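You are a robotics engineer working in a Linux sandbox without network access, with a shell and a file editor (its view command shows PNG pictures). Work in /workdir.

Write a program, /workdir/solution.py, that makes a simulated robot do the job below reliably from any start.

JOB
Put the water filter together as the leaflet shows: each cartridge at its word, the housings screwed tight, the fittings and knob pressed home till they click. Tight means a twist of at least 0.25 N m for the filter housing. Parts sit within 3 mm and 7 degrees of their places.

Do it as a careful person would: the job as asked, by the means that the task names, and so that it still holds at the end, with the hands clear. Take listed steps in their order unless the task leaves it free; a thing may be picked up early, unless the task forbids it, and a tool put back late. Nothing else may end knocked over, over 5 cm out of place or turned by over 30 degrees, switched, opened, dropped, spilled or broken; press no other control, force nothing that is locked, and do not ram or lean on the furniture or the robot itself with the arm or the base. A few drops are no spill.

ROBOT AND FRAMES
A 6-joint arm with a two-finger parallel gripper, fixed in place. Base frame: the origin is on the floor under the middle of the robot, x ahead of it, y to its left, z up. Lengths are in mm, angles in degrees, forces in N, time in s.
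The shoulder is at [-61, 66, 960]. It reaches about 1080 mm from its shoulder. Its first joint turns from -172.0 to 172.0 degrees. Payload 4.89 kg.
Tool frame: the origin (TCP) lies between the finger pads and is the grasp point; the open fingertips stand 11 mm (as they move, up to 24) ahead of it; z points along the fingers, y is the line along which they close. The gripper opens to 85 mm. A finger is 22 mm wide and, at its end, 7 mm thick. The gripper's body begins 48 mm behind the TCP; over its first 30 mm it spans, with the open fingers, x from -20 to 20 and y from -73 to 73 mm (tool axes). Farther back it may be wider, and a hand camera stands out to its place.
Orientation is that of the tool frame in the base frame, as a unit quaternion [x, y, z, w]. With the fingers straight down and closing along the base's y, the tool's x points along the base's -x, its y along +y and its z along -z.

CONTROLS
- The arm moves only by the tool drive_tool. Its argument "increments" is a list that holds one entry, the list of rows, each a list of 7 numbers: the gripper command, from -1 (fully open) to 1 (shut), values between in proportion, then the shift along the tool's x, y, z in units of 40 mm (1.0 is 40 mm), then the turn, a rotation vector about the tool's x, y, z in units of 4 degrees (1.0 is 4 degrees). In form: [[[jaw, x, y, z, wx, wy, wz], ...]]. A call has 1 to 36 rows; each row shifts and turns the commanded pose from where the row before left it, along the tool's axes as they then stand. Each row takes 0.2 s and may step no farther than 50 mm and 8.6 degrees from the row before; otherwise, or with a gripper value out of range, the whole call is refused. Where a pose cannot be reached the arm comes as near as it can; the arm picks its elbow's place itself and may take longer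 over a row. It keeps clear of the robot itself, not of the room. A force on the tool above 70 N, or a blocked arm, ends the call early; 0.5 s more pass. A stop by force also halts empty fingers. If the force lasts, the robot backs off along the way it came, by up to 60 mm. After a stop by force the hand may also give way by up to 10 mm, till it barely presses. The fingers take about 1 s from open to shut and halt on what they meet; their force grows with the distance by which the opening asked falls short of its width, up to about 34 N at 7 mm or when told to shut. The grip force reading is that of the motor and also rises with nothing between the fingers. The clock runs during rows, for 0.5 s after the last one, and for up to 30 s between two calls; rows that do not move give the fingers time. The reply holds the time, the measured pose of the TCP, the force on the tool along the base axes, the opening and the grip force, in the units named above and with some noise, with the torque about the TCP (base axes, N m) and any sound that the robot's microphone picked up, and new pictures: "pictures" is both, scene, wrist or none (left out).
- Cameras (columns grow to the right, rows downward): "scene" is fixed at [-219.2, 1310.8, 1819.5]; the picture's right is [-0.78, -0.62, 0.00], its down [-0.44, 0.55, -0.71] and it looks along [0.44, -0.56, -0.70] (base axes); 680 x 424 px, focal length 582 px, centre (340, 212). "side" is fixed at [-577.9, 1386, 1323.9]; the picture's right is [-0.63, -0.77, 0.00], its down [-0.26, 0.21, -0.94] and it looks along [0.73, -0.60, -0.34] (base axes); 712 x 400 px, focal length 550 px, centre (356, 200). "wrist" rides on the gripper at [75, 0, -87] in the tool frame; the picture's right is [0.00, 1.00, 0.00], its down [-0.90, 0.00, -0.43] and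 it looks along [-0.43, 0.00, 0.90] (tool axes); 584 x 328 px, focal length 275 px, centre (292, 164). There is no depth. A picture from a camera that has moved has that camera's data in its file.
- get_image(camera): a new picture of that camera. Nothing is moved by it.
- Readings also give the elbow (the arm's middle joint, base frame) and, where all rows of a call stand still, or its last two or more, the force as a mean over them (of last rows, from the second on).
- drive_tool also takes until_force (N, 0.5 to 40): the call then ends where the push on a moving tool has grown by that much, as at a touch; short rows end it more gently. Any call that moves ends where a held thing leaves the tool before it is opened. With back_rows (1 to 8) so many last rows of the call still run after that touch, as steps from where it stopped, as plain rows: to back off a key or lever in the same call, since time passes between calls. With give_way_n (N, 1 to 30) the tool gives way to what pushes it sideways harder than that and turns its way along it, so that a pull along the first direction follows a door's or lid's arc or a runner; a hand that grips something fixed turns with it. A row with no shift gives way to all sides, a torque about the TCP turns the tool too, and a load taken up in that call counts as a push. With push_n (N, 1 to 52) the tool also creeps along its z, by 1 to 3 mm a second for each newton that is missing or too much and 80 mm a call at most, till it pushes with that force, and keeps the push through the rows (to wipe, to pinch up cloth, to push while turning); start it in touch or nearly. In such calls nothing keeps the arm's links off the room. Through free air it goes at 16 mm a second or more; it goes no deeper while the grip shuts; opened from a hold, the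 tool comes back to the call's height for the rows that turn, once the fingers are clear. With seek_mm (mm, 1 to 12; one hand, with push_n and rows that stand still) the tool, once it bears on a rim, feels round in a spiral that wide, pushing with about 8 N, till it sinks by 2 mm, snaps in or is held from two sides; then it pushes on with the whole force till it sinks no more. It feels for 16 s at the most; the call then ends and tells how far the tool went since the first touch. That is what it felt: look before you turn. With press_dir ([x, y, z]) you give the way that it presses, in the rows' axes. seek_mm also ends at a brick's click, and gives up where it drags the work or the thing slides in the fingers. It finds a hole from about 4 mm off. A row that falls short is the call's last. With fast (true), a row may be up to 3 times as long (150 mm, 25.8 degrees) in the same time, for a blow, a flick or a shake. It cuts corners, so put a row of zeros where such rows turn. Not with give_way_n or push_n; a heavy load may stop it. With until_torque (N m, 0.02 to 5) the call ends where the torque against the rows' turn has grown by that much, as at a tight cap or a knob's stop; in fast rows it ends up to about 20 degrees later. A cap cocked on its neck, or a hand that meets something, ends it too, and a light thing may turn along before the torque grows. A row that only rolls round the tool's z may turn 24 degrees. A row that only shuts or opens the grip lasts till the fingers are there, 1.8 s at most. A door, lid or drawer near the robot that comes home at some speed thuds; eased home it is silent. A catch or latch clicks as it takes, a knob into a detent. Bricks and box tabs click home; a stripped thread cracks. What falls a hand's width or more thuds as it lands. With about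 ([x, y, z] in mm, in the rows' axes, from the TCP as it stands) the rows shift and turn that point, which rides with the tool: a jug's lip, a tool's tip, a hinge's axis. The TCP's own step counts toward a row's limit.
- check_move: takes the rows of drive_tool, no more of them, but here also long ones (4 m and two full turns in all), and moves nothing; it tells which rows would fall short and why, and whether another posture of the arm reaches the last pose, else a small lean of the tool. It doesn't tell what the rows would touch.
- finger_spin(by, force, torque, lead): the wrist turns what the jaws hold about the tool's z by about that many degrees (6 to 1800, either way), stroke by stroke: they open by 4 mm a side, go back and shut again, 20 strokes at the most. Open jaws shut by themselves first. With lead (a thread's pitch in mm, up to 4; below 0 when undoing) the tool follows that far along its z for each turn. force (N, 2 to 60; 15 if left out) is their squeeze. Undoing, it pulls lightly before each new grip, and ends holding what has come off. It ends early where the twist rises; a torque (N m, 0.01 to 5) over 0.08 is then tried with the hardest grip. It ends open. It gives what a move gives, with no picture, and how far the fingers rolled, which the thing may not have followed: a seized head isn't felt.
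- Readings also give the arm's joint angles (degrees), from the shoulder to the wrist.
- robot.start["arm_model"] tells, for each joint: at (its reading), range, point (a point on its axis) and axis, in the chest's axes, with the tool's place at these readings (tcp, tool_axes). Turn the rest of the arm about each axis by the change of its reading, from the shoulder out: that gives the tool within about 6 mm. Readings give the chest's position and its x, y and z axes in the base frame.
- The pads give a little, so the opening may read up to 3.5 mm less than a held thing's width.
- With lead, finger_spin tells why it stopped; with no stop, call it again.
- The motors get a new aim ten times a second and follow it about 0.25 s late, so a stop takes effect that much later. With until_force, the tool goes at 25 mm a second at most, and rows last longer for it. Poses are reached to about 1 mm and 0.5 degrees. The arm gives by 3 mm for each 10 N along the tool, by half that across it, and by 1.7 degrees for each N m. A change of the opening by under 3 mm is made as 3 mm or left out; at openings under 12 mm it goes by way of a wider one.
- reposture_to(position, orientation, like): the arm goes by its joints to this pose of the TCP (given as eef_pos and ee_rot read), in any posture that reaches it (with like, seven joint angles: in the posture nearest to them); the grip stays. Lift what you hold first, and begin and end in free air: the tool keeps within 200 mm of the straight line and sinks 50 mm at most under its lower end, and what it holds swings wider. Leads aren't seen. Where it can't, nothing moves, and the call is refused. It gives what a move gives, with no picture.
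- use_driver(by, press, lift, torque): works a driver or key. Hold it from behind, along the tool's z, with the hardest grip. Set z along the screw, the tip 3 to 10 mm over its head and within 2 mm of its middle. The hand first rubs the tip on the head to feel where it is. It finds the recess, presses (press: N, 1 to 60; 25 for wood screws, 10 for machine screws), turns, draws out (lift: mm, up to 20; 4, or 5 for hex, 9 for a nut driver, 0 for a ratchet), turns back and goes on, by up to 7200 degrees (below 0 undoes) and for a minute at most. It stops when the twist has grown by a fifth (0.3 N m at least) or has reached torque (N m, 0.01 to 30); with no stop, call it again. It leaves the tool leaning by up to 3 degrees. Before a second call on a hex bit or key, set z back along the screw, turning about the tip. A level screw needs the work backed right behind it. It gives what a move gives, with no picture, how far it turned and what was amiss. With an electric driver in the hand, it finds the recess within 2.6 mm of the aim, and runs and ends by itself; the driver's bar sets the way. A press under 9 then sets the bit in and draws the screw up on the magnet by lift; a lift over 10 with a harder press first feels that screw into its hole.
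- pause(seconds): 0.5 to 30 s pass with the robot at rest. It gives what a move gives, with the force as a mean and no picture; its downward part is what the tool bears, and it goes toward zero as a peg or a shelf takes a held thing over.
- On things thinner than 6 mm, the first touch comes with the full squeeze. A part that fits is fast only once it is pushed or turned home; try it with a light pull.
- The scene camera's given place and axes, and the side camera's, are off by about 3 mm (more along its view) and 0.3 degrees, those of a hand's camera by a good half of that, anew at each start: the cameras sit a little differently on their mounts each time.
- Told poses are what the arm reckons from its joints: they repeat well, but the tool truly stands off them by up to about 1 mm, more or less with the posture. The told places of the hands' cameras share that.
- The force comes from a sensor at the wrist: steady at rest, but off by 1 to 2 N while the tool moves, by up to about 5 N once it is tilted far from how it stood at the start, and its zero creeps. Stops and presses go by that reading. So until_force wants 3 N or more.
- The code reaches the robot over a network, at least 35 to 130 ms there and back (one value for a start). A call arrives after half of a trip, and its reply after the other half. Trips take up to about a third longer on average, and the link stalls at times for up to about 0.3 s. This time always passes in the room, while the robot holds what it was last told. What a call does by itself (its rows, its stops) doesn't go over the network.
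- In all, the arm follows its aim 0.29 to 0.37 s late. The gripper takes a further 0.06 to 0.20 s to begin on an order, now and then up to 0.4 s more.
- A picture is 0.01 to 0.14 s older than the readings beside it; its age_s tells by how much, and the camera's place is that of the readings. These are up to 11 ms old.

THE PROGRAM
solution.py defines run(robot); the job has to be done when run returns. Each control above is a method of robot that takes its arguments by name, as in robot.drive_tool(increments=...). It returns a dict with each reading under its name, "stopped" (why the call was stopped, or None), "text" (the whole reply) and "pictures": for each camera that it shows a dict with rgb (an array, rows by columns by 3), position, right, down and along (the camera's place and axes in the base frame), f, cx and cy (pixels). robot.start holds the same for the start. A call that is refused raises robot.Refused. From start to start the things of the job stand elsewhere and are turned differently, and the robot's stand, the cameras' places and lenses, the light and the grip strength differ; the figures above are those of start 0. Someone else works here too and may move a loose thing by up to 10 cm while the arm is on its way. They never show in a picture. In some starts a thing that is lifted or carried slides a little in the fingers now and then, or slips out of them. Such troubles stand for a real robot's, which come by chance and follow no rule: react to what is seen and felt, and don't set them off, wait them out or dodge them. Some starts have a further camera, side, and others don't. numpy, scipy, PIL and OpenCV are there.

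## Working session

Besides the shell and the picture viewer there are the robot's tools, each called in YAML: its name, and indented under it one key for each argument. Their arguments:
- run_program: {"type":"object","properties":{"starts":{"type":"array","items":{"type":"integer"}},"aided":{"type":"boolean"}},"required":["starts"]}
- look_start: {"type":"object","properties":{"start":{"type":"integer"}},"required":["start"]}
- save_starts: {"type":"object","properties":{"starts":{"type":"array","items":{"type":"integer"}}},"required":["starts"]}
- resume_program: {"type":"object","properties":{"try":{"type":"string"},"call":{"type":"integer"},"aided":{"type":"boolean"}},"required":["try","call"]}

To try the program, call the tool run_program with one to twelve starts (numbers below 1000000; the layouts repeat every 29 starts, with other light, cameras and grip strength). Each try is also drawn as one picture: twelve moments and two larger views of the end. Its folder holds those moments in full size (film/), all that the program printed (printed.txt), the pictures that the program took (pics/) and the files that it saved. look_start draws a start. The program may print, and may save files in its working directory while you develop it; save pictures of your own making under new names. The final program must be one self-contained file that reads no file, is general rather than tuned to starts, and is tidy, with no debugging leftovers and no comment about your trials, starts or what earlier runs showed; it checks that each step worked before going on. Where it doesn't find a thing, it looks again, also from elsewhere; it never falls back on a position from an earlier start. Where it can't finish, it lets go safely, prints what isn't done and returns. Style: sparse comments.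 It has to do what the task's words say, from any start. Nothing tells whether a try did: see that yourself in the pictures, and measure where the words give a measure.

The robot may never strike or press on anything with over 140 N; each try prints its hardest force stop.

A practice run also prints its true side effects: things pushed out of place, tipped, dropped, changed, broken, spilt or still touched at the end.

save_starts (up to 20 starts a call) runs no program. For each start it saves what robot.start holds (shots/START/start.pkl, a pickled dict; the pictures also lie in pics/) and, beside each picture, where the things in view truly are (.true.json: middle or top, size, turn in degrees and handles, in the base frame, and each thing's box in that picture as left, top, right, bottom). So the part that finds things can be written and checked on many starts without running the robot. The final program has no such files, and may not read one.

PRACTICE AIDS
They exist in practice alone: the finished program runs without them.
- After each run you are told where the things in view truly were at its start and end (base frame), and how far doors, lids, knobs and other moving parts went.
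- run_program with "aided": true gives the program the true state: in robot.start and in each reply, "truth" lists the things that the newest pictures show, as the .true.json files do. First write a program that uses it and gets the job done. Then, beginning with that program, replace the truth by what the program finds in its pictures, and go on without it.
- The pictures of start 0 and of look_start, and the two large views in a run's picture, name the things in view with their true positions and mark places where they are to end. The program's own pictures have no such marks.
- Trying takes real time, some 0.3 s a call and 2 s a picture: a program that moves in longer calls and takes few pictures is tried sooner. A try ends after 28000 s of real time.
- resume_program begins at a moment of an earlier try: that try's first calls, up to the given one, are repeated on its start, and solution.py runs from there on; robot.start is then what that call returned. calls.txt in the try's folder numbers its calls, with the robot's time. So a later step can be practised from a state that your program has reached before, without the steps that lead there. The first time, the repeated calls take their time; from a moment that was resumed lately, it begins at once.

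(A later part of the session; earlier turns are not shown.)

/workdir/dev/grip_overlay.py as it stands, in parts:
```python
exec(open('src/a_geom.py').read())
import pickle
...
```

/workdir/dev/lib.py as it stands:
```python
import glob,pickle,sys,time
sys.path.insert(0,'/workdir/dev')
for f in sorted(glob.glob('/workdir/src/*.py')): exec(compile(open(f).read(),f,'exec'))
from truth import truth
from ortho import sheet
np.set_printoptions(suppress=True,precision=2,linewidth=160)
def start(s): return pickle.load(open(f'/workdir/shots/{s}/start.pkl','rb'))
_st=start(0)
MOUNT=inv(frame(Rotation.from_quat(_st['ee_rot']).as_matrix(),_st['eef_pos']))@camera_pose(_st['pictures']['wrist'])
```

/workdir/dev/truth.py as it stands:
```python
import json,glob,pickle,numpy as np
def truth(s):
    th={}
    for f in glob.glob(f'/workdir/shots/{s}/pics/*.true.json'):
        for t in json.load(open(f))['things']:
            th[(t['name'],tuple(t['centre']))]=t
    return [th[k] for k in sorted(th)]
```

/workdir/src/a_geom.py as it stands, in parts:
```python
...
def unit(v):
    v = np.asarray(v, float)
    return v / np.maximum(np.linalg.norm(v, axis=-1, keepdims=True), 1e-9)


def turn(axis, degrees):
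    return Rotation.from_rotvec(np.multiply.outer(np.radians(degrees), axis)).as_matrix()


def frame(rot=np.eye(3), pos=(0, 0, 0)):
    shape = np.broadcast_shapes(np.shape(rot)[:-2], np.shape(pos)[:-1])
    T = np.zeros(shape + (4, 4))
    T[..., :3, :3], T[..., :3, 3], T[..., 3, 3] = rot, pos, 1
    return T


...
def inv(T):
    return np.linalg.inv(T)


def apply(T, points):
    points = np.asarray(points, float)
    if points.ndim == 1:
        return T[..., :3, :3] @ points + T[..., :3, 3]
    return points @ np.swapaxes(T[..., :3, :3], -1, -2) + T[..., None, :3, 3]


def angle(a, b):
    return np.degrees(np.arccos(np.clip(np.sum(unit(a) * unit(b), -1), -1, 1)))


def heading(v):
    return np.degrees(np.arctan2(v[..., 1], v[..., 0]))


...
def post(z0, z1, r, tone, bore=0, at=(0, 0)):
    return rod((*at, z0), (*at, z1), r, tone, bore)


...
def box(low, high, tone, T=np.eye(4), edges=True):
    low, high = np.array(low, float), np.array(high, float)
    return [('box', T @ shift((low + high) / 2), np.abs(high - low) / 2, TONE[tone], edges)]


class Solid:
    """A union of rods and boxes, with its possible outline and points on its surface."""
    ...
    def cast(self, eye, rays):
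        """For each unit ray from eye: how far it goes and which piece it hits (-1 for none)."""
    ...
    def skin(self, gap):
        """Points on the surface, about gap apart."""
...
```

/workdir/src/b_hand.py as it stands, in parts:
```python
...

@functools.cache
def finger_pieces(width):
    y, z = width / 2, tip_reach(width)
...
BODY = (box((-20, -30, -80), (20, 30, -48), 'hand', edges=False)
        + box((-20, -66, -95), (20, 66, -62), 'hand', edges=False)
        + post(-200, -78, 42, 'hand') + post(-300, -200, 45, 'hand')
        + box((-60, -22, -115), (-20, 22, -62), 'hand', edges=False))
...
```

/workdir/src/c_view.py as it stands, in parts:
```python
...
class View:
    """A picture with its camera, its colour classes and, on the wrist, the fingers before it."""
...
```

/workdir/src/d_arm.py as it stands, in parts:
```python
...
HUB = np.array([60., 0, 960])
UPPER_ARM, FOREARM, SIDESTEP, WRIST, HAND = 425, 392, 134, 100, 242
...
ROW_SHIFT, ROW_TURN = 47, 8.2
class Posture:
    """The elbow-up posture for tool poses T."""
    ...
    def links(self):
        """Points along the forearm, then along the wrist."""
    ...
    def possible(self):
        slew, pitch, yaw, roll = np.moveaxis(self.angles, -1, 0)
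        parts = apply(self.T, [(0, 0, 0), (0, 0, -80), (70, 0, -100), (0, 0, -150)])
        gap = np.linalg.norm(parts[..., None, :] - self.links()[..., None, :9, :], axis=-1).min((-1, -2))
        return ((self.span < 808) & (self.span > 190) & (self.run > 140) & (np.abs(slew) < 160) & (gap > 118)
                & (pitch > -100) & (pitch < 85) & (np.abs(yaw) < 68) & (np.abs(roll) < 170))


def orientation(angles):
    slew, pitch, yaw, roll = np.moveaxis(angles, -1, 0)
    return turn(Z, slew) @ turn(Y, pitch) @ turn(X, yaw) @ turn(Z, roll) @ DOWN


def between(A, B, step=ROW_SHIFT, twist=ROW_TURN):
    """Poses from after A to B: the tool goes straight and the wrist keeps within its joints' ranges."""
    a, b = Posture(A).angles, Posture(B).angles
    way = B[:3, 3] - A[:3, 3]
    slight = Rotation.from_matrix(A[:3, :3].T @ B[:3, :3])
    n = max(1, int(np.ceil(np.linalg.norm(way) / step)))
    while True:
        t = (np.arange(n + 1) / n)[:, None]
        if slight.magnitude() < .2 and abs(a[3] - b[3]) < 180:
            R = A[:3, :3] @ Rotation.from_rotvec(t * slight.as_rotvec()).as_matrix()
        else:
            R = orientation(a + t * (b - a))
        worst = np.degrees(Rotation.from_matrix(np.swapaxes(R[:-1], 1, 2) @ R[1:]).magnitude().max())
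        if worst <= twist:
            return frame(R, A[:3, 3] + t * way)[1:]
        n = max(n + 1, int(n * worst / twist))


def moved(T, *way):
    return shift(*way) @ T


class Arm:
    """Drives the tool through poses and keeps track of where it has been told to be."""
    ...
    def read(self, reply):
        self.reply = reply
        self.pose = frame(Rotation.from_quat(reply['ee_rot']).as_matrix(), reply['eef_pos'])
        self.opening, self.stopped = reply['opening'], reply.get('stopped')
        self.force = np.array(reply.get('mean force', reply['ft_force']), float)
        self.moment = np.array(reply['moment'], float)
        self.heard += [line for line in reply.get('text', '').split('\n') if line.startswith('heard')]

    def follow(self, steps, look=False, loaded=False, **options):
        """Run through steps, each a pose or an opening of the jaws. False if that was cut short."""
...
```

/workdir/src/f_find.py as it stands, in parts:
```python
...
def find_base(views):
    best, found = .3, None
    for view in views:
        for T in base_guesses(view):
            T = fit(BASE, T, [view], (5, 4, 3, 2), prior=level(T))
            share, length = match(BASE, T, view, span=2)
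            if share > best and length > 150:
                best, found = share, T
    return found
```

```bash
cd /workdir && python3 - <<'E'
s=open('src/b_hand.py').read()
a=s.index('BODY = ');b=s.index('@functools.cache\ndef fingers')
s=s[:a]+'''BODY = Solid(box((-20, -36, -100), (20, 36, -48), 'hand') + post(-200, -88, 39, 'hand')
             + post(-290, -200, 45, 'hand') + box((-55, -19, -120), (-20, 19, -80), 'hand')
             + box((-15, -20, -28), (15, 20, 2), 'hand', frame(turn(Y, -25.5), (75, 0, -87)))
             + box((38, -8, -125), (75, 8, -100), 'hand'), pitch=50)


@functools.cache
def fingers(width):
    return Solid(finger_pieces(width))


@functools.cache
def hand_points(width):
    """Points on the pads, on the knuckles and on the body."""
    pieces = finger_pieces(width)
    return (Solid(pieces[:2] + pieces[6:8], 50).skin(5.5), Solid(pieces[2:6] + pieces[8:], 50).skin(14),
            BODY.skin(19))
'''
open('src/b_hand.py','w').write(s)
s=open('src/d_arm.py').read()
a=s.index('def between');b=s.index('def moved')
s=s[:a]+'''def between(A, B, step=ROW_SHIFT, twist=ROW_TURN, back=0):
    """Poses from after A to B. The point that lies back mm up the tool goes straight, and the
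    wrist keeps within its joints' ranges."""
    a, b = Posture(A).angles, Posture(B).angles
    start, end = apply(A, -back * Z), apply(B, -back * Z)
    slight = Rotation.from_matrix(A[:3, :3].T @ B[:3, :3])
    n = 1
    while True:
        t = (np.arange(n + 1) / n)[:, None]
        if slight.magnitude() < .2 and abs(a[3] - b[3]) < 180:
            R = A[:3, :3] @ Rotation.from_rotvec(t * slight.as_rotvec()).as_matrix()
        else:
            R = orientation(a + t * (b - a))
        poses = frame(R, start + t * (end - start) + back * R[..., 2])
        worst = max(apart(poses[:-1], poses[1:]).max() / twist,
                    np.linalg.norm(np.diff(poses[:, :3, 3], axis=0), axis=1).max() / step)
        if worst <= 1:
            return poses[1:]
        n = max(n + 1, int(n * worst))


'''+s[b:]
open('src/d_arm.py','w').write(s)
s=open('src/a_geom.py').read()
s=s.replace('''def heading(v):''','''def apart(A, B):
    """The angle between the orientations of two poses."""
    return np.degrees(np.arccos(np.clip((np.sum(A[..., :3, :3] * B[..., :3, :3], (-1, -2)) - 1) / 2, -1, 1)))


def heading(v):''')
open('src/a_geom.py','w').write(s)
s=open('src/f_find.py').read()
s=s.replace("best, found = .3, None","best, found = .6, None")
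open('src/f_find.py','w').write(s)
E
cat > src/g_space.py <<'E'


# ---------------------------------------------------------------- free space

CELL, CORNER, CELLS = 1.25, np.array([-660., -460]), (880, 1280)


def cell_places(coarse=1):
    rows, columns = np.mgrid[:CELLS[0]:coarse, :CELLS[1]:coarse] + (coarse - 1) / 2
    return CORNER[0] + CELL * columns, CORNER[1] + CELL * rows


def disc(radius):
    n = int(radius + .5)
    return (np.hypot(*np.mgrid[-n:n + 1, -n:n + 1]) <= radius + .3).astype(np.uint8)


def stamp(heights, solid, T):
    """Raise a map of heights over the bench by a solid whose pose T is given in the bench's frame."""
    corners = (apply(T, solid.skin(40))[:, :2] - CORNER) / CELL
    (x0, y0), (x1, y1) = np.clip([corners.min(0) - 8, corners.max(0) + 9], 0, CELLS[::-1]).astype(int)
    rows, columns = np.mgrid[y0:y1, x0:x1].reshape(2, -1)
    if len(rows):
        eye = T[:3, 3] + 1e5 * Z
        rays = unit(np.column_stack([CORNER[0] + CELL * columns, CORNER[1] + CELL * rows, 0 * rows]) - eye)
        depth = solid.cast(apply(inv(T), eye), rays @ T[:3, :3])[0]
        heights[rows, columns] = np.maximum(heights[rows, columns], eye[2] + depth * rays[:, 2])


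class Space:
    """What stands on the bench, as a map of heights, and which poses and paths keep clear of it."""

    def __init__(self, bench, heights):
        self.bench, self.to_bench, self.heights = bench, inv(bench), heights
        self.grown = {}
        coarse = cv2.dilate(heights, np.ones((9, 9), np.uint8))[4::8, 4::8]
        reach = np.hypot(*np.mgrid[-8:9, -8:9]) * 8 * CELL
        self.for_links = ndimage.grey_dilation(coarse, footprint=reach < 78,
                                               structure=np.sqrt(np.maximum(78 ** 2 - reach ** 2, 0)))

    def headroom(self, T, points, margin):
        """How high the lowest of the points, carried to poses T, is over what lies within margin of it."""
        if margin not in self.grown:
            self.grown[margin] = cv2.dilate(self.heights, disc(margin / CELL))
        return self.over(self.grown[margin], CELL, apply(self.to_bench @ T, points))

    @staticmethod
    def over(heights, cell, points):
        column = np.clip((points[..., 0] - CORNER[0]) / cell + .5, 0, heights.shape[1] - 1).astype(int)
        row = np.clip((points[..., 1] - CORNER[1]) / cell + .5, 0, heights.shape[0] - 1).astype(int)
        return (points[..., 2] - heights[row, column]).min(-1)

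    def free(self, T, width, margins, floor=None, load=None):
        """Which tool poses the arm can take with pads, knuckles and body that far from everything.

        floor: how near the pads may come to what is under them. load: points of a held thing.
        """
        T = T.reshape(-1, 4, 4)
        posture = Posture(T)
        ok = posture.possible() & (self.over(self.for_links, 8 * CELL, apply(self.to_bench, posture.links())) > 0)
        tests = list(zip(hand_points(round(width)), margins, (margins[0] if floor is None else floor, *margins[1:])))
        if load is not None:
            tests.append((load, margins[0], margins[0]))
        for points, margin, height in tests:
            if ok.any():
                ok[ok] = self.headroom(T[ok], points, margin) > height
        return ok

    def route(self, A, B, width, load=None):
        """Poses that lead from A to B, or None."""
        def passable(P, Q, margins, back=0):
            poses = between(P, Q, 14, 4, back)
            near_ends = np.minimum(*(np.linalg.norm(poses[:, :3, 3] - E[:3, 3], axis=1) + 3 * apart(poses, E)
                                     for E in (A, B)))
            tight, loose = poses[(near_ends > 8) & (near_ends < 45)], poses[near_ends >= 45]
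            return (self.free(loose, width, margins, load=load).all()
                    and self.free(tight, width, TIGHT, load=load).all())

        def inward(T):
            return unit(unit((HUB - T[:3, 3]) * [1, 1, 0]) - self.bench[:3, 1])

        low = min(A[2, 3], B[2, 3])
        for height, pull in sorted(itertools.product((0, 35, 70, 110, 150, 200, 260), (0, 50, 130)),
                                   key=lambda option: option[0] + 1.5 * option[1]):
            P, Q = (moved(T, max(0, low + height - T[2, 3]) * Z + pull * inward(T)) for T in (A, B))
            for back in (0, HAND) if angle(A[:3, 2], B[:3, 2]) > 20 else (0,):
                if passable(P, Q, WIDE, back) and passable(A, P, TIGHT) and passable(Q, B, TIGHT):
                    rise = [] if np.allclose(A, P) else list(between(A, P))
                    sink = [] if np.allclose(B, Q) else [Q] + list(between(Q, B))
                    return rise + list(between(P, Q, back=back)) + sink
        return None


TIGHT, SNUG, WIDE = (1, 2.5, 5), (2.5, 5, 10), (15, 15, 15)


def first_heights(bench):
    """What is taken to be in the way before the bench has been seen: the robot's stand alone."""
    x, y = cell_places()
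    hub = apply(inv(bench), HUB)
    return np.where(np.hypot(x - hub[0], y - hub[1]) < 110, 330, 0).astype(np.float32)


def lookouts(mount, target, distance, tilts=(0, 15, 30, 45)):
    """Tool poses from which the hand camera has target in the clear part of its picture."""
    ways = np.array([turn(Z, a) @ turn(Y, t) @ -Z for t in tilts for a in range(0, 360, 30 if t else 360)])
    level_ways = turn(Z, np.arange(0, 360, 15)) @ X
    along, right = (x.reshape(-1, 3) for x in np.broadcast_arrays(ways[:, None], level_ways))
    down = unit(np.cross(along, right))
    R = np.stack([np.cross(down, along), down, along], -1) @ turn(X, -7)
    return frame(R, target - distance * along) @ inv(mount), angle(along, -Z)


def effort(A, B):
    """About how many rows it takes from pose A to poses B."""
    turned = np.linalg.norm((Posture(B).angles - Posture(A).angles) @ [[1, 0, 0], [0, 1, 0], [0, 0, 1], [1, 0, 0]], axis=-1)
    return np.maximum(np.linalg.norm(B[..., :3, 3] - A[..., :3, 3], axis=-1) / ROW_SHIFT, turned / ROW_TURN)
E
cat > dev/sv.py <<'E'
import pickle,time
def keep(arm,log,tag):
    r=arm.reply;log.append(dict(tag=tag,pic=r['pictures']['wrist'],opening=r['opening'],t=r['t'],pose=arm.pose,j=r['joint angles']))
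def run(robot):
    arm=Arm(robot);log=[];t0=time.time()
    views=[View(p,arm.mount if k=='wrist' else None) for k,p in robot.start['pictures'].items()]
    B=find_base(views[:1])
    H=first_heights(B);x,y=cell_places()
    H=np.maximum(H,np.clip((y-110)*2.5,175,420)).astype(np.float32)
    space=Space(B,H)
    stops=[(420,150),(420,-70),(240,-80),(240,170),(60,170),(60,-80),(-110,-70),(-110,150),(-290,130),(-290,-60)]
    H0=Space(B,np.maximum(first_heights(B),175).astype(np.float32))
    for sx,sy in stops:
        P,tilt=lookouts(arm.mount,apply(B,(sx,sy,0)),370)
        cost=effort(arm.aim,P)+tilt*.35+angle(P[:,:3,0]*[1,1,0],-B[:3,1])*.1
        order=np.argsort(cost)[:200];order=order[space.free(P[order],85,WIDE)]
        for i in order[:4]:
            path=space.route(arm.aim,P[i],85)
            if path is None and not log:
                path=list(between(arm.aim,moved(arm.aim,(TABLE+340-arm.aim[2,3])*Z)));path+=list(between(path[-1],P[i]));print('first')
            if path is not None: break
        else: print('none',sx,sy);continue
        ok=arm.follow(path,look=True);keep(arm,log,(sx,sy))
        print(sx,sy,ok,len(path),tilt[i].round(),apply(inv(B),arm.pose[:3,3]).round(),arm.reply['t'],round(time.time()-t0),arm.stopped or '')
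    pickle.dump(dict(start={k:v for k,v in robot.start.items()},B=B,log=log),open('survey.pkl','wb'))
E
cat > dev/mock0.py <<'E'
from lib import *
class Mock:
    def __init__(s,n):
        s.start=start(n);s.T=frame(Rotation.from_quat(s.start['ee_rot']).as_matrix(),s.start['eef_pos']);s.t=0
    def drive_tool(s,increments,**k):
        for r in increments[0]:
            r=np.array(r);assert np.linalg.norm(r[1:4])*40<=50 and np.linalg.norm(r[4:])*4<=8.6
            s.T=s.T@frame(Rotation.from_rotvec(r[4:]*4,degrees=True).as_matrix(),r[1:4]*40);s.t+=.2
            assert Posture(s.T).possible()
        s.t+=.6
        return {**s.start,'t':round(s.t,1),'eef_pos':s.T[:3,3],'ee_rot':Rotation.from_matrix(s.T[:3,:3]).as_quat()}
exec(open('/workdir/dev/sv.py').read())
import os;os.chdir('/tmp')
for n in map(int,sys.argv[1:]): print('start',n);run(Mock(n))
E
python3 dev/mock0.py 0 4 8 21; python3 dev/mock0.py $(seq 0 28) | grep -c 'none\|False'
```

```text
start 0
420 150 True 11 15.0 [386. 133. 265.] 2.8 4 
420 -70 True 4 0.0 [420. -26. 264.] 4.2 4 
240 -80 True 4 0.0 [240. -36. 264.] 5.6 4 
240 170 True 4 15.0 [240. 144. 266.] 7.0 4 
60 170 True 4 15.0 [ 94. 154. 265.] 8.4 4 
60 -80 True 5 0.0 [ 60. -36. 264.] 10.0 4 
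-110 -70 True 4 0.0 [-110.  -26.  264.] 11.4 4 
-110 150 True 4 15.0 [-110.  124.  266.] 12.8 4 
-290 130 True 4 15.0 [-234.  109.  261.] 14.2 4 
-290 -60 True 3 0.0 [-259.  -29.  264.] 15.4 4 
start 4
420 150 True 2 15.0 [386. 133. 265.] 1.0 1 
420 -70 True 4 0.0 [418. -26. 264.] 2.4 1 
240 -80 True 4 0.0 [238. -36. 264.] 3.8 1 
240 170 True 4 15.0 [241. 144. 266.] 5.2 1 
60 170 True 4 15.0 [ 94. 155. 265.] 6.6 1 
60 -80 True 5 0.0 [ 58. -36. 264.] 8.2 1 
-110 -70 True 4 0.0 [-112.  -26.  264.] 9.6 1 
-110 150 True 4 15.0 [-109.  124.  266.] 11.0 1 
-290 130 True 3 15.0 [-232.  142.  261.] 12.2 1 
-290 -60 True 4 0.0 [-292.  -16.  264.] 13.6 1 
start 8
420 150 True 16 15.0 [420. 124. 267.] 3.8 1 
420 -70 True 4 0.0 [420. -26. 264.] 5.2 1 
240 -80 True 4 0.0 [240. -36. 264.] 6.6 1 
240 170 True 4 15.0 [240. 144. 267.] 8.0 1 
60 170 True 4 15.0 [ 95. 153. 265.] 9.4 1 
60 -80 True 5 0.0 [ 60. -36. 264.] 11.0 1 
-110 -70 True 4 0.0 [-110.  -26.  264.] 12.4 1 
-110 150 True 5 15.0 [-54. 128. 261.] 14.0 1 
-290 130 True 3 30.0 [-164.  106.  235.] 15.2 1 
-290 -60 True 3 15.0 [-210.  -18.  252.] 16.4 1 
start 21
420 150 True 7 15.0 [389. 112. 263.] 2.0 1 
420 -70 True 5 0.0 [408. -28. 264.] 3.6 1 
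240 -80 True 4 0.0 [240. -37. 264.] 5.0 1 
240 170 True 4 15.0 [240. 144. 266.] 6.4 1 
60 170 True 4 15.0 [ 94. 153. 265.] 7.8 1 
60 -80 True 5 0.0 [ 60. -37. 264.] 9.4 1 
-110 -70 True 4 0.0 [-110.  -27.  264.] 10.8 2 
-110 150 True 4 15.0 [-65. 132. 263.] 12.2 2 
-290 130 True 3 30.0 [-165.  106.  235.] 13.4 2 
-290 -60 True 3 15.0 [-211.  -18.  252.] 14.6 2 
0
```

```bash
cd /workdir && python3 - <<'E'
s=open('dev/sv.py').read()
s=s.replace("    pickle.dump(","""    things={t['name']+str(t['centre']):t for t in robot.start.get('truth',[])}
    H=np.maximum(first_heights(B),np.where(x>380,175,np.where(x<-10,102,60)))
    H=np.maximum(H,np.clip((y-135)*2.5,0,420)).astype(np.float32)
    space=Space(B,H)
    todo=[(np.array(t['centre']),t['name'],None) for t in things.values() if any(k in t['name'] for k in ('link','elbow','stopper','gauge','spout','filter housing'))]
    todo+=[(apply(B,(0,0,30)),'base',a) for a in (-1,1)]
    while todo:
        k=int(np.argmin([np.linalg.norm(c-arm.aim[:3,3]) for c,_,_ in todo]));c,name,a=todo.pop(k)
        for dist in ((240,280) if a or 'housing' in name else (200,240,280)):
            P,tilt=lookouts(arm.mount,c,dist)
            cost=effort(arm.aim,P)+np.abs(tilt-20)*.25+(angle(P[:,:3,0]*[1,1,0],a*B[:3,0])*.3 if a else 0)
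            order=np.argsort(cost)[:300];order=order[space.free(P[order],85,WIDE)];path=None
            for i in order[:2]:
                path=space.route(arm.aim,P[i],85)
                if path is not None: break
            if path is not None: break
        else: print('none',name);continue
        ok=arm.follow(path,look=True);keep(arm,log,name);log[-1]['truth']=arm.reply.get('truth')
        print(name,dist,ok,len(path),tilt[i].round(),apply(inv(B),arm.pose[:3,3]).round(),arm.reply['t'],round(time.time()-t0),arm.stopped or '')
    pickle.dump(""")
open('dev/sv.py','w').write(s)
s=open('dev/mock0.py').read()
s=s.replace("s.start=start(n);","s.start=start(n);s.start['truth']=truth(n);")
open('dev/mock0.py','w').write(s)
E
python3 dev/mock0.py 0 21 | tail -14;  python3 dev/mock0.py $(seq 0 28) | grep 'none\|False'; cat src/*.py dev/sv.py > solution.py
```

```text
-110 150 True 4 15.0 [-65. 132. 263.] 12.2 1 
-290 130 True 3 30.0 [-165.  106.  235.] 13.4 1 
-290 -60 True 3 15.0 [-211.  -18.  252.] 14.6 1 
filter housing 240 True 3 15.0 [-226.   56.  157.] 15.8 2 
filter housing 240 True 10 15.0 [-266.  115.  154.] 18.4 2 
filter housing 240 True 5 15.0 [-238.  -84.  157.] 20.0 2 
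base 240 True 6 15.0 [  7.   0. 171.] 21.8 2 
base 240 True 23 15.0 [-77.  -0. 148.] 27.0 2 
pressure gauge 200 True 6 15.0 [ 67.  99. 109.] 28.8 2 
link tube 200 True 3 15.0 [172.  91. 106.] 30.0 2 
drain stopper 200 True 4 15.0 [287.  38. 102.] 31.4 2 
link tube 200 True 2 15.0 [294.  -7. 117.] 32.4 2 
inlet elbow 200 True 4 15.0 [ 229. -169.  105.] 33.8 2 
filter spout 200 True 2 15.0 [ 158. -192.  105.] 34.8 2 
none filter spout
none link tube
```

run_program:
  starts: [29,30,33,35,36,41,50,56]
  aided: true

```text
start 29: the program ran to its end; ended at 41 s after 21 calls; force stops 0; side effects: none; picture: runs/015_start29/film.png
truly, at the start (base frame, mm): filter base middle [416.0, 556.0, 767.0], turned -91.0 degrees; housing seal middle [283.0, 648.0, 755.0], turned -90.0 degrees; silt cartridge middle [501.0, 748.0, 783.0], turned -12.0 degrees; housing seal middle [283.0, 560.0, 755.0], turned -90.0 degrees; carbon cartridge middle [259.0, 729.0, 783.0], turned 12.0 degrees; housing seal middle [283.0, 472.0, 755.0], turned -90.0 degrees; mineral cartridge middle [425.0, 746.0, 783.0], turned -101.0 degrees; link tube middle [550.0, 570.0, 763.0], turned 7.0 degrees; link tube middle [546.0, 442.0, 763.0], turned -20.0 degrees; filter housing middle [280.0, 848.0, 768.0], turned 126.0 degrees; filter housing middle [406.0, 868.0, 768.0], turned -74.0 degrees; filter housing middle [537.0, 866.0, 768.0], turned 50.0 degrees; inlet elbow middle [560.0, 162.0, 748.0], turned 125.0 degrees; drain stopper middle [555.0, 509.0, 748.0], turned 143.0 degrees; pressure gauge middle [545.0, 645.0, 758.0], turned 11.0 degrees; filter spout middle [331.0, 311.0, 749.0], turned -128.0 degrees
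truly, at the end (base frame, mm): filter base middle [416.0, 556.0, 767.0], turned -91.0 degrees; housing seal middle [283.0, 648.0, 755.0], turned -90.0 degrees; silt cartridge middle [501.0, 748.0, 783.0], turned -12.0 degrees; housing seal middle [283.0, 560.0, 755.0], turned -90.0 degrees; carbon cartridge middle [259.0, 729.0, 783.0], turned 12.0 degrees; housing seal middle [283.0, 472.0, 755.0], turned -90.0 degrees; mineral cartridge middle [425.0, 746.0, 783.0], turned -101.0 degrees; link tube middle [550.0, 570.0, 763.0], turned 7.0 degrees; link tube middle [546.0, 442.0, 763.0], turned -20.0 degrees; filter housing middle [280.0, 848.0, 768.0], turned 126.0 degrees; filter housing middle [406.0, 868.0, 768.0], turned -74.0 degrees; filter housing middle [537.0, 866.0, 768.0], turned 50.0 degrees; inlet elbow middle [560.0, 162.0, 748.0], turned 125.0 degrees; drain stopper middle [555.0, 509.0, 748.0], turned 143.0 degrees; pressure gauge middle [545.0, 645.0, 758.0], turned 11.0 degrees; filter spout middle [331.0, 311.0, 749.0], turned -128.0 degrees
420 150 True 6 15.0 [387. 132. 265.] 4.4 10 
420 -70 True 4 0.0 [419. -26. 264.] 5.9 12 
240 -80 True 4 0.0 [238. -37. 264.] 7.5 15 
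240 170 True 4 15.0 [241. 144. 266.] 9.0 17 
60 170 True 4 15.0 [ 93. 153. 264.] 10.5 19 
60 -80 True 5 0.0 [ 59. -38. 264.] 12.3 21 
-110 -70 True 4 0.0 [-112.  -27.  263.] 13.8 24 
-110 150 True 4 15.0 [-110.  124.  266.] 15.3 26 
-290 130 True 4 15.0 [-234.  108.  261.] 16.8 28 
-290 -60 True 3 0.0 [-260.  -29.  264.] 18.4 30 
filter housing 240 True 3 15.0 [-279.  -27.  166.] 20.2 33 
filter housing 240 True 3 15.0 [-287. -135.  167.] 21.7 35 
filter housing 240 True 5 15.0 [-266.   87.  161.] 23.6 37 
pressure gauge 240 True 5 15.0 [-76.  92. 155.] 25.4 40 
link tube 200 True 5 15.0 [ 19. 106. 120.] 27.1 42 
drain stopper 200 True 2 15.0 [ 79. 101. 102.] 28.2 44 
link tube 200 True 2 15.0 [136. 101. 122.] 29.4 46 
base 240 True 4 15.0 [ 12.  18. 169.] 30.9 48 
base 240 True 23 15.0 [-76.  -2. 148.] 36.2 54 
filter spout 200 True 9 15.0 [207. -80. 103.] 38.8 57 
inlet elbow 280 True 6 15.0 [331. 113. 173.] 40.9 60

start 30: the program crashed; ended at 2 s after 1 calls; force stops 0; side effects: none; picture: runs/015_start30/film.png
truly, at the start (base frame, mm): filter base middle [478.0, -464.0, 767.0], turned -178.0 degrees; housing seal middle [507.0, -328.0, 755.0], turned 177.0 degrees; silt cartridge middle [555.0, -626.0, 783.0], turned -133.0 degrees; housing seal middle [419.0, -324.0, 755.0], turned 177.0 degrees; carbon cartridge middle [663.0, -307.0, 783.0], turned 41.0 degrees; housing seal middle [332.0, -319.0, 755.0], turned 177.0 degrees; mineral cartridge middle [665.0, -480.0, 783.0], turned -180.0 degrees; link tube middle [76.0, -426.0, 763.0], turned 72.0 degrees; link tube middle [169.0, -293.0, 763.0], turned -159.0 degrees; filter housing middle [774.0, -331.0, 789.0], turned 175.0 degrees; filter housing middle [751.0, -436.0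, 768.0], turned 177.0 degrees; filter housing middle [702.0, -604.0, 768.0], turned 0.0 degrees; inlet elbow middle [142.0, -359.0, 748.0], turned 82.0 degrees; drain stopper middle [360.0, -586.0, 748.0], turned 60.0 degrees; pressure gauge middle [131.0, -678.0, 758.0], turned -116.0 degrees; filter spout middle [59.0, -621.0, 749.0], turned 56.0 degrees
truly, at the end (base frame, mm): filter base middle [478.0, -464.0, 767.0], turned -178.0 degrees; housing seal middle [507.0, -328.0, 755.0], turned 177.0 degrees; silt cartridge middle [555.0, -626.0, 783.0], turned -133.0 degrees; housing seal middle [419.0, -324.0, 755.0], turned 177.0 degrees; carbon cartridge middle [663.0, -307.0, 783.0], turned 41.0 degrees; housing seal middle [332.0, -319.0, 755.0], turned 177.0 degrees; mineral cartridge middle [665.0, -480.0, 783.0], turned -180.0 degrees; link tube middle [76.0, -426.0, 763.0], turned 72.0 degrees; link tube middle [169.0, -293.0, 763.0], turned -159.0 degrees; filter housing middle [774.0, -331.0, 789.0], turned 175.0 degrees; filter housing middle [751.0, -436.0, 768.0], turned 177.0 degrees; filter housing middle [702.0, -604.0, 768.0], turned 0.0 degrees; inlet elbow middle [142.0, -359.0, 748.0], turned 82.0 degrees; drain stopper middle [360.0, -586.0, 748.0], turned 60.0 degrees; pressure gauge middle [131.0, -678.0, 758.0], turned -116.0 degrees; filter spout middle [59.0, -621.0, 749.0], turned 56.0 degrees
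Traceback (most recent call last):
  File "solution.py", line 823, in run
    ok=arm.follow(path,look=True);keep(arm,log,(sx,sy))
  File "solution.py", line 562, in follow
    self.read(self.robot.drive_tool(increments=[rows[first:last]], **shown, **options))
              ~~~~~~~~~~~~~~~~~~~~~^^^^^^^^^^^^^^^^^^^^^^^^^^^^^^^^^^^^^^^^^^^^^^^^^^^
Refused: -1.0047058823529413 is not a number from -1 to 1

start 33: the program crashed; ended at 4 s after 1 calls; force stops 0; side effects: none; picture: runs/015_start33/film.png
truly, at the start (base frame, mm): filter base middle [410.0, 394.0, 767.0], turned -92.0 degrees; housing seal middle [283.0, 498.0, 755.0], turned -90.0 degrees; silt cartridge middle [580.0, 617.0, 783.0], turned -114.0 degrees; housing seal middle [283.0, 410.0, 755.0], turned -90.0 degrees; carbon cartridge middle [293.0, 618.0, 783.0], turned -84.0 degrees; housing seal middle [283.0, 322.0, 755.0], turned -90.0 degrees; mineral cartridge middle [426.0, 600.0, 783.0], turned -54.0 degrees; link tube middle [590.0, 138.0, 763.0], turned 92.0 degrees; link tube middle [545.0, 391.0, 763.0], turned 173.0 degrees; filter housing middle [330.0, 704.0, 768.0], turned -91.0 degrees; filter housing middle [410.0, 723.0, 789.0], turned -103.0 degrees; filter housing middle [527.0, 742.0, 768.0], turned 68.0 degrees; inlet elbow middle [215.0, 328.0, 748.0], turned -2.0 degrees; drain stopper middle [357.0, 53.0, 748.0], turned 66.0 degrees; pressure gauge middle [572.0, 501.0, 758.0], turned 106.0 degrees; filter spout middle [550.0, 261.0, 749.0], turned 98.0 degrees
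truly, at the end (base frame, mm): filter base middle [410.0, 394.0, 767.0], turned -92.0 degrees; housing seal middle [283.0, 498.0, 755.0], turned -90.0 degrees; silt cartridge middle [580.0, 617.0, 783.0], turned -114.0 degrees; housing seal middle [283.0, 410.0, 755.0], turned -90.0 degrees; carbon cartridge middle [293.0, 618.0, 783.0], turned -84.0 degrees; housing seal middle [283.0, 322.0, 755.0], turned -90.0 degrees; mineral cartridge middle [426.0, 600.0, 783.0], turned -54.0 degrees; link tube middle [590.0, 138.0, 763.0], turned 92.0 degrees; link tube middle [545.0, 391.0, 763.0], turned 173.0 degrees; filter housing middle [330.0, 704.0, 768.0], turned -91.0 degrees; filter housing middle [410.0, 723.0, 789.0], turned -103.0 degrees; filter housing middle [527.0, 742.0, 768.0], turned 68.0 degrees; inlet elbow middle [215.0, 328.0, 748.0], turned -2.0 degrees; drain stopper middle [357.0, 53.0, 748.0], turned 66.0 degrees; pressure gauge middle [572.0, 501.0, 758.0], turned 106.0 degrees; filter spout middle [550.0, 261.0, 749.0], turned 98.0 degrees
Traceback (most recent call last):
  File "solution.py", line 823, in run
    ok=arm.follow(path,look=True);keep(arm,log,(sx,sy))
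  File "solution.py", line 562, in follow
    self.read(self.robot.drive_tool(increments=[rows[first:last]], **shown, **options))
              ~~~~~~~~~~~~~~~~~~~~~^^^^^^^^^^^^^^^^^^^^^^^^^^^^^^^^^^^^^^^^^^^^^^^^^^^
Refused: -1.0070588235294116 is not a number from -1 to 1

start 35: the program crashed; ended at 4 s after 1 calls; force stops 0; side effects: none; picture: runs/015_start35/film.png
truly, at the start (base frame, mm): filter base middle [484.0, -525.0, 767.0], turned 180.0 degrees; housing seal middle [652.0, -394.0, 755.0], turned -178.0 degrees; silt cartridge middle [678.0, -639.0, 783.0], turned 117.0 degrees; housing seal middle [564.0, -397.0, 755.0], turned -178.0 degrees; carbon cartridge middle [680.0, -486.0, 783.0], turned -103.0 degrees; housing seal middle [476.0, -400.0, 755.0], turned -178.0 degrees; mineral cartridge middle [688.0, -565.0, 783.0], turned -2.0 degrees; link tube middle [69.0, -636.0, 763.0], turned 121.0 degrees; link tube middle [107.0, -400.0, 763.0], turned -53.0 degrees; filter housing middle [767.0, -387.0, 768.0], turned 86.0 degrees; filter housing middle [781.0, -516.0, 768.0], turned 40.0 degrees; filter housing middle [781.0, -632.0, 768.0], turned -25.0 degrees; inlet elbow middle [197.0, -385.0, 748.0], turned -55.0 degrees; drain stopper middle [92.0, -528.0, 748.0], turned -128.0 degrees; pressure gauge middle [298.0, -551.0, 758.0], turned -136.0 degrees; filter spout middle [181.0, -660.0, 749.0], turned -36.0 degrees
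truly, at the end (base frame, mm): filter base middle [484.0, -525.0, 767.0], turned 180.0 degrees; housing seal middle [652.0, -394.0, 755.0], turned -178.0 degrees; silt cartridge middle [678.0, -639.0, 783.0], turned 117.0 degrees; housing seal middle [564.0, -397.0, 755.0], turned -178.0 degrees; carbon cartridge middle [680.0, -486.0, 783.0], turned -103.0 degrees; housing seal middle [476.0, -400.0, 755.0], turned -178.0 degrees; mineral cartridge middle [688.0, -565.0, 783.0], turned -2.0 degrees; link tube middle [69.0, -636.0, 763.0], turned 121.0 degrees; link tube middle [107.0, -400.0, 763.0], turned -53.0 degrees; filter housing middle [767.0, -387.0, 768.0], turned 86.0 degrees; filter housing middle [781.0, -516.0, 768.0], turned 40.0 degrees; filter housing middle [781.0, -632.0, 768.0], turned -25.0 degrees; inlet elbow middle [197.0, -385.0, 748.0], turned -55.0 degrees; drain stopper middle [92.0, -528.0, 748.0], turned -128.0 degrees; pressure gauge middle [298.0, -551.0, 758.0], turned -136.0 degrees; filter spout middle [181.0, -660.0, 749.0], turned -36.0 degrees
Traceback (most recent call last):
  File "solution.py", line 823, in run
    ok=arm.follow(path,look=True);keep(arm,log,(sx,sy))
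  File "solution.py", line 562, in follow
    self.read(self.robot.drive_tool(increments=[rows[first:last]], **shown, **options))
              ~~~~~~~~~~~~~~~~~~~~~^^^^^^^^^^^^^^^^^^^^^^^^^^^^^^^^^^^^^^^^^^^^^^^^^^^
Refused: -1.0070588235294116 is not a number from -1 to 1

start 36: the program crashed; ended at 2 s after 1 calls; force stops 0; side effects: none; picture: runs/015_start36/film.png
truly, at the start (base frame, mm): filter base middle [413.0, 492.0, 767.0], turned -88.0 degrees; housing seal middle [265.0, 524.0, 755.0], turned -85.0 degrees; silt cartridge middle [558.0, 609.0, 783.0], turned -2.0 degrees; housing seal middle [272.0, 436.0, 755.0], turned -85.0 degrees; carbon cartridge middle [303.0, 685.0, 783.0], turned -105.0 degrees; housing seal middle [279.0, 349.0, 755.0], turned -85.0 degrees; mineral cartridge middle [432.0, 715.0, 783.0], turned -57.0 degrees; link tube middle [578.0, 290.0, 763.0], turned -147.0 degrees; link tube middle [473.0, 105.0, 763.0], turned 17.0 degrees; filter housing middle [319.0, 799.0, 768.0], turned -20.0 degrees; filter housing middle [432.0, 794.0, 789.0], turned -70.0 degrees; filter housing middle [549.0, 802.0, 789.0], turned -118.0 degrees; inlet elbow middle [279.0, 249.0, 748.0], turned 79.0 degrees; drain stopper middle [565.0, 534.0, 748.0], turned 58.0 degrees; pressure gauge middle [479.0, 298.0, 766.0], turned -90.0 degrees; filter spout middle [540.0, 428.0, 749.0], turned 37.0 degrees
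truly, at the end (base frame, mm): filter base middle [413.0, 492.0, 767.0], turned -88.0 degrees; housing seal middle [265.0, 524.0, 755.0], turned -85.0 degrees; silt cartridge middle [558.0, 609.0, 783.0], turned -2.0 degrees; housing seal middle [272.0, 436.0, 755.0], turned -85.0 degrees; carbon cartridge middle [303.0, 685.0, 783.0], turned -105.0 degrees; housing seal middle [279.0, 349.0, 755.0], turned -85.0 degrees; mineral cartridge middle [432.0, 715.0, 783.0], turned -57.0 degrees; link tube middle [578.0, 290.0, 763.0], turned -147.0 degrees; link tube middle [473.0, 105.0, 763.0], turned 17.0 degrees; filter housing middle [319.0, 799.0, 768.0], turned -20.0 degrees; filter housing middle [432.0, 794.0, 789.0], turned -70.0 degrees; filter housing middle [549.0, 802.0, 789.0], turned -118.0 degrees; inlet elbow middle [279.0, 249.0, 748.0], turned 79.0 degrees; drain stopper middle [565.0, 534.0, 748.0], turned 58.0 degrees; pressure gauge middle [479.0, 298.0, 766.0], turned -90.0 degrees; filter spout middle [540.0, 428.0, 749.0], turned 37.0 degrees
Traceback (most recent call last):
  File "solution.py", line 823, in run
    ok=arm.follow(path,look=True);keep(arm,log,(sx,sy))
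  File "solution.py", line 562, in follow
    self.read(self.robot.drive_tool(increments=[rows[first:last]], **shown, **options))
              ~~~~~~~~~~~~~~~~~~~~~^^^^^^^^^^^^^^^^^^^^^^^^^^^^^^^^^^^^^^^^^^^^^^^^^^^
Refused: -1.0023529411764707 is not a number from -1 to 1

start 41: the program crashed; ended at 1 s after 1 calls; force stops 0; side effects: none; picture: runs/015_start41/film.png
truly, at the start (base frame, mm): filter base middle [510.0, -477.0, 767.0], turned -180.0 degrees; housing seal middle [556.0, -336.0, 755.0], turned 178.0 degrees; silt cartridge middle [620.0, -624.0, 783.0], turned 121.0 degrees; housing seal middle [468.0, -333.0, 755.0], turned 178.0 degrees; carbon cartridge middle [699.0, -333.0, 783.0], turned -7.0 degrees; housing seal middle [380.0, -330.0, 755.0], turned 178.0 degrees; mineral cartridge middle [714.0, -451.0, 783.0], turned 179.0 degrees; link tube middle [219.0, -292.0, 763.0], turned -166.0 degrees; link tube middle [134.0, -424.0, 763.0], turned -174.0 degrees; filter housing middle [772.0, -378.0, 789.0], turned 175.0 degrees; filter housing middle [799.0, -504.0, 768.0], turned 116.0 degrees; filter housing middle [730.0, -600.0, 768.0], turned 67.0 degrees; inlet elbow middle [188.0, -631.0, 748.0], turned 141.0 degrees; drain stopper middle [413.0, -587.0, 748.0], turned 140.0 degrees; pressure gauge middle [524.0, -600.0, 758.0], turned -175.0 degrees; filter spout middle [334.0, -562.0, 749.0], turned 124.0 degrees
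truly, at the end (base frame, mm): filter base middle [510.0, -477.0, 767.0], turned -180.0 degrees; housing seal middle [556.0, -336.0, 755.0], turned 178.0 degrees; silt cartridge middle [620.0, -624.0, 783.0], turned 121.0 degrees; housing seal middle [468.0, -333.0, 755.0], turned 178.0 degrees; carbon cartridge middle [699.0, -333.0, 783.0], turned -7.0 degrees; housing seal middle [380.0, -330.0, 755.0], turned 178.0 degrees; mineral cartridge middle [714.0, -451.0, 783.0], turned 179.0 degrees; link tube middle [219.0, -292.0, 763.0], turned -166.0 degrees; link tube middle [134.0, -424.0, 763.0], turned -174.0 degrees; filter housing middle [772.0, -378.0, 789.0], turned 175.0 degrees; filter housing middle [799.0, -504.0, 768.0], turned 116.0 degrees; filter housing middle [730.0, -600.0, 768.0], turned 67.0 degrees; inlet elbow middle [188.0, -631.0, 748.0], turned 141.0 degrees; drain stopper middle [413.0, -587.0, 748.0], turned 140.0 degrees; pressure gauge middle [524.0, -600.0, 758.0], turned -175.0 degrees; filter spout middle [334.0, -562.0, 749.0], turned 124.0 degrees
Traceback (most recent call last):
  File "solution.py", line 823, in run
    ok=arm.follow(path,look=True);keep(arm,log,(sx,sy))
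  File "solution.py", line 562, in follow
    self.read(self.robot.drive_tool(increments=[rows[first:last]], **shown, **options))
              ~~~~~~~~~~~~~~~~~~~~~^^^^^^^^^^^^^^^^^^^^^^^^^^^^^^^^^^^^^^^^^^^^^^^^^^^
Refused: -1.0047058823529413 is not a number from -1 to 1

start 50: the program crashed; ended at 5 s after 1 calls; force stops 0; side effects: none; picture: runs/015_start50/film.png
truly, at the start (base frame, mm): filter base middle [560.0, -527.0, 767.0], turned -180.0 degrees; housing seal middle [648.0, -383.0, 755.0], turned -180.0 degrees; silt cartridge middle [766.0, -656.0, 783.0], turned -87.0 degrees; housing seal middle [560.0, -383.0, 755.0], turned -180.0 degrees; carbon cartridge middle [749.0, -475.0, 783.0], turned 15.0 degrees; housing seal middle [472.0, -383.0, 755.0], turned -180.0 degrees; mineral cartridge middle [757.0, -555.0, 783.0], turned 166.0 degrees; link tube middle [337.0, -651.0, 763.0], turned 32.0 degrees; link tube middle [226.0, -508.0, 763.0], turned 80.0 degrees; filter housing middle [844.0, -409.0, 768.0], turned -165.0 degrees; filter housing middle [840.0, -563.0, 768.0], turned -172.0 degrees; filter housing middle [870.0, -688.0, 768.0], turned 73.0 degrees; inlet elbow middle [302.0, -338.0, 748.0], turned -10.0 degrees; drain stopper middle [233.0, -553.0, 748.0], turned -91.0 degrees; pressure gauge middle [452.0, -651.0, 758.0], turned 137.0 degrees; filter spout middle [383.0, -324.0, 744.0], turned 86.0 degrees
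truly, at the end (base frame, mm): filter base middle [560.0, -527.0, 767.0], turned -180.0 degrees; housing seal middle [648.0, -383.0, 755.0], turned -180.0 degrees; silt cartridge middle [766.0, -656.0, 783.0], turned -87.0 degrees; housing seal middle [560.0, -383.0, 755.0], turned -180.0 degrees; carbon cartridge middle [749.0, -475.0, 783.0], turned 15.0 degrees; housing seal middle [472.0, -383.0, 755.0], turned -180.0 degrees; mineral cartridge middle [757.0, -555.0, 783.0], turned 166.0 degrees; link tube middle [337.0, -651.0, 763.0], turned 32.0 degrees; link tube middle [226.0, -508.0, 763.0], turned 80.0 degrees; filter housing middle [844.0, -409.0, 768.0], turned -165.0 degrees; filter housing middle [840.0, -563.0, 768.0], turned -172.0 degrees; filter housing middle [870.0, -688.0, 768.0], turned 73.0 degrees; inlet elbow middle [302.0, -338.0, 748.0], turned -10.0 degrees; drain stopper middle [233.0, -553.0, 748.0], turned -91.0 degrees; pressure gauge middle [452.0, -651.0, 758.0], turned 137.0 degrees; filter spout middle [383.0, -324.0, 744.0], turned 86.0 degrees
Traceback (most recent call last):
  File "solution.py", line 823, in run
    ok=arm.follow(path,look=True);keep(arm,log,(sx,sy))
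  File "solution.py", line 562, in follow
    self.read(self.robot.drive_tool(increments=[rows[first:last]], **shown, **options))
              ~~~~~~~~~~~~~~~~~~~~~^^^^^^^^^^^^^^^^^^^^^^^^^^^^^^^^^^^^^^^^^^^^^^^^^^^
Refused: -1.0070588235294116 is not a number from -1 to 1

start 56: the program crashed; ended at 3 s after 1 calls; force stops 0; side effects: none; picture: runs/015_start56/film.png
truly, at the start (base frame, mm): filter base middle [520.0, -474.0, 767.0], turned 179.0 degrees; housing seal middle [608.0, -335.0, 755.0], turned -178.0 degrees; silt cartridge middle [581.0, -634.0, 783.0], turned -27.0 degrees; housing seal middle [520.0, -338.0, 755.0], turned -178.0 degrees; carbon cartridge middle [705.0, -345.0, 783.0], turned 169.0 degrees; housing seal middle [432.0, -342.0, 755.0], turned -178.0 degrees; mineral cartridge middle [714.0, -469.0, 783.0], turned 62.0 degrees; link tube middle [388.0, -601.0, 763.0], turned -114.0 degrees; link tube middle [328.0, -626.0, 763.0], turned -167.0 degrees; filter housing middle [815.0, -393.0, 768.0], turned 141.0 degrees; filter housing middle [788.0, -500.0, 789.0], turned -178.0 degrees; filter housing middle [735.0, -621.0, 768.0], turned 11.0 degrees; inlet elbow middle [221.0, -658.0, 748.0], turned 19.0 degrees; drain stopper middle [115.0, -356.0, 748.0], turned 105.0 degrees; pressure gauge middle [294.0, -332.0, 758.0], turned -135.0 degrees; filter spout middle [369.0, -461.0, 768.0], turned 13.0 degrees
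truly, at the end (base frame, mm): filter base middle [520.0, -474.0, 767.0], turned 179.0 degrees; housing seal middle [608.0, -335.0, 755.0], turned -178.0 degrees; silt cartridge middle [581.0, -634.0, 783.0], turned -27.0 degrees; housing seal middle [520.0, -338.0, 755.0], turned -178.0 degrees; carbon cartridge middle [705.0, -345.0, 783.0], turned 169.0 degrees; housing seal middle [432.0, -342.0, 755.0], turned -178.0 degrees; mineral cartridge middle [714.0, -469.0, 783.0], turned 62.0 degrees; link tube middle [388.0, -601.0, 763.0], turned -114.0 degrees; link tube middle [328.0, -626.0, 763.0], turned -167.0 degrees; filter housing middle [815.0, -393.0, 768.0], turned 141.0 degrees; filter housing middle [788.0, -500.0, 789.0], turned -178.0 degrees; filter housing middle [735.0, -621.0, 768.0], turned 11.0 degrees; inlet elbow middle [221.0, -658.0, 748.0], turned 19.0 degrees; drain stopper middle [115.0, -356.0, 748.0], turned 105.0 degrees; pressure gauge middle [294.0, -332.0, 758.0], turned -135.0 degrees; filter spout middle [369.0, -461.0, 768.0], turned 13.0 degrees
Traceback (most recent call last):
  File "solution.py", line 823, in run
    ok=arm.follow(path,look=True);keep(arm,log,(sx,sy))
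  File "solution.py", line 562, in follow
    self.read(self.robot.drive_tool(increments=[rows[first:last]], **shown, **options))
              ~~~~~~~~~~~~~~~~~~~~~^^^^^^^^^^^^^^^^^^^^^^^^^^^^^^^^^^^^^^^^^^^^^^^^^^^
Refused: -1.0023529411764707 is not a number from -1 to 1
```

```bash
cd /workdir; tail -n 3 runs/015_start29/printed.txt; grep -ah 'False\|none\|Error' runs/015_*/printed.txt; rm -f dev/m1.png; python3 - <<'E'
import pickle,cv2,numpy as np
d=pickle.load(open('runs/015_start56/survey.pkl','rb'))
ims=[cv2.resize(l['pic']['rgb'][...,::-1],None,fx=.68,fy=.68,interpolation=cv2.INTER_AREA) for l in d['log']][:20]
cv2.imwrite('dev/m1.png',np.vstack([np.hstack(ims[i:i+4]) for i in range(0,len(ims)//4*4,4)]))
E
```

```text
base 240 True 23 15.0 [-76.  -2. 148.] 36.2 54 
filter spout 200 True 9 15.0 [207. -80. 103.] 38.8 57 
inlet elbow 280 True 6 15.0 [331. 113. 173.] 40.9 60 Traceback (most recent call last):
  File "<stdin>", line 2, in <module>
FileNotFoundError: [Errno 2] No such file or directory: 'runs/015_start56/survey.pkl'
```

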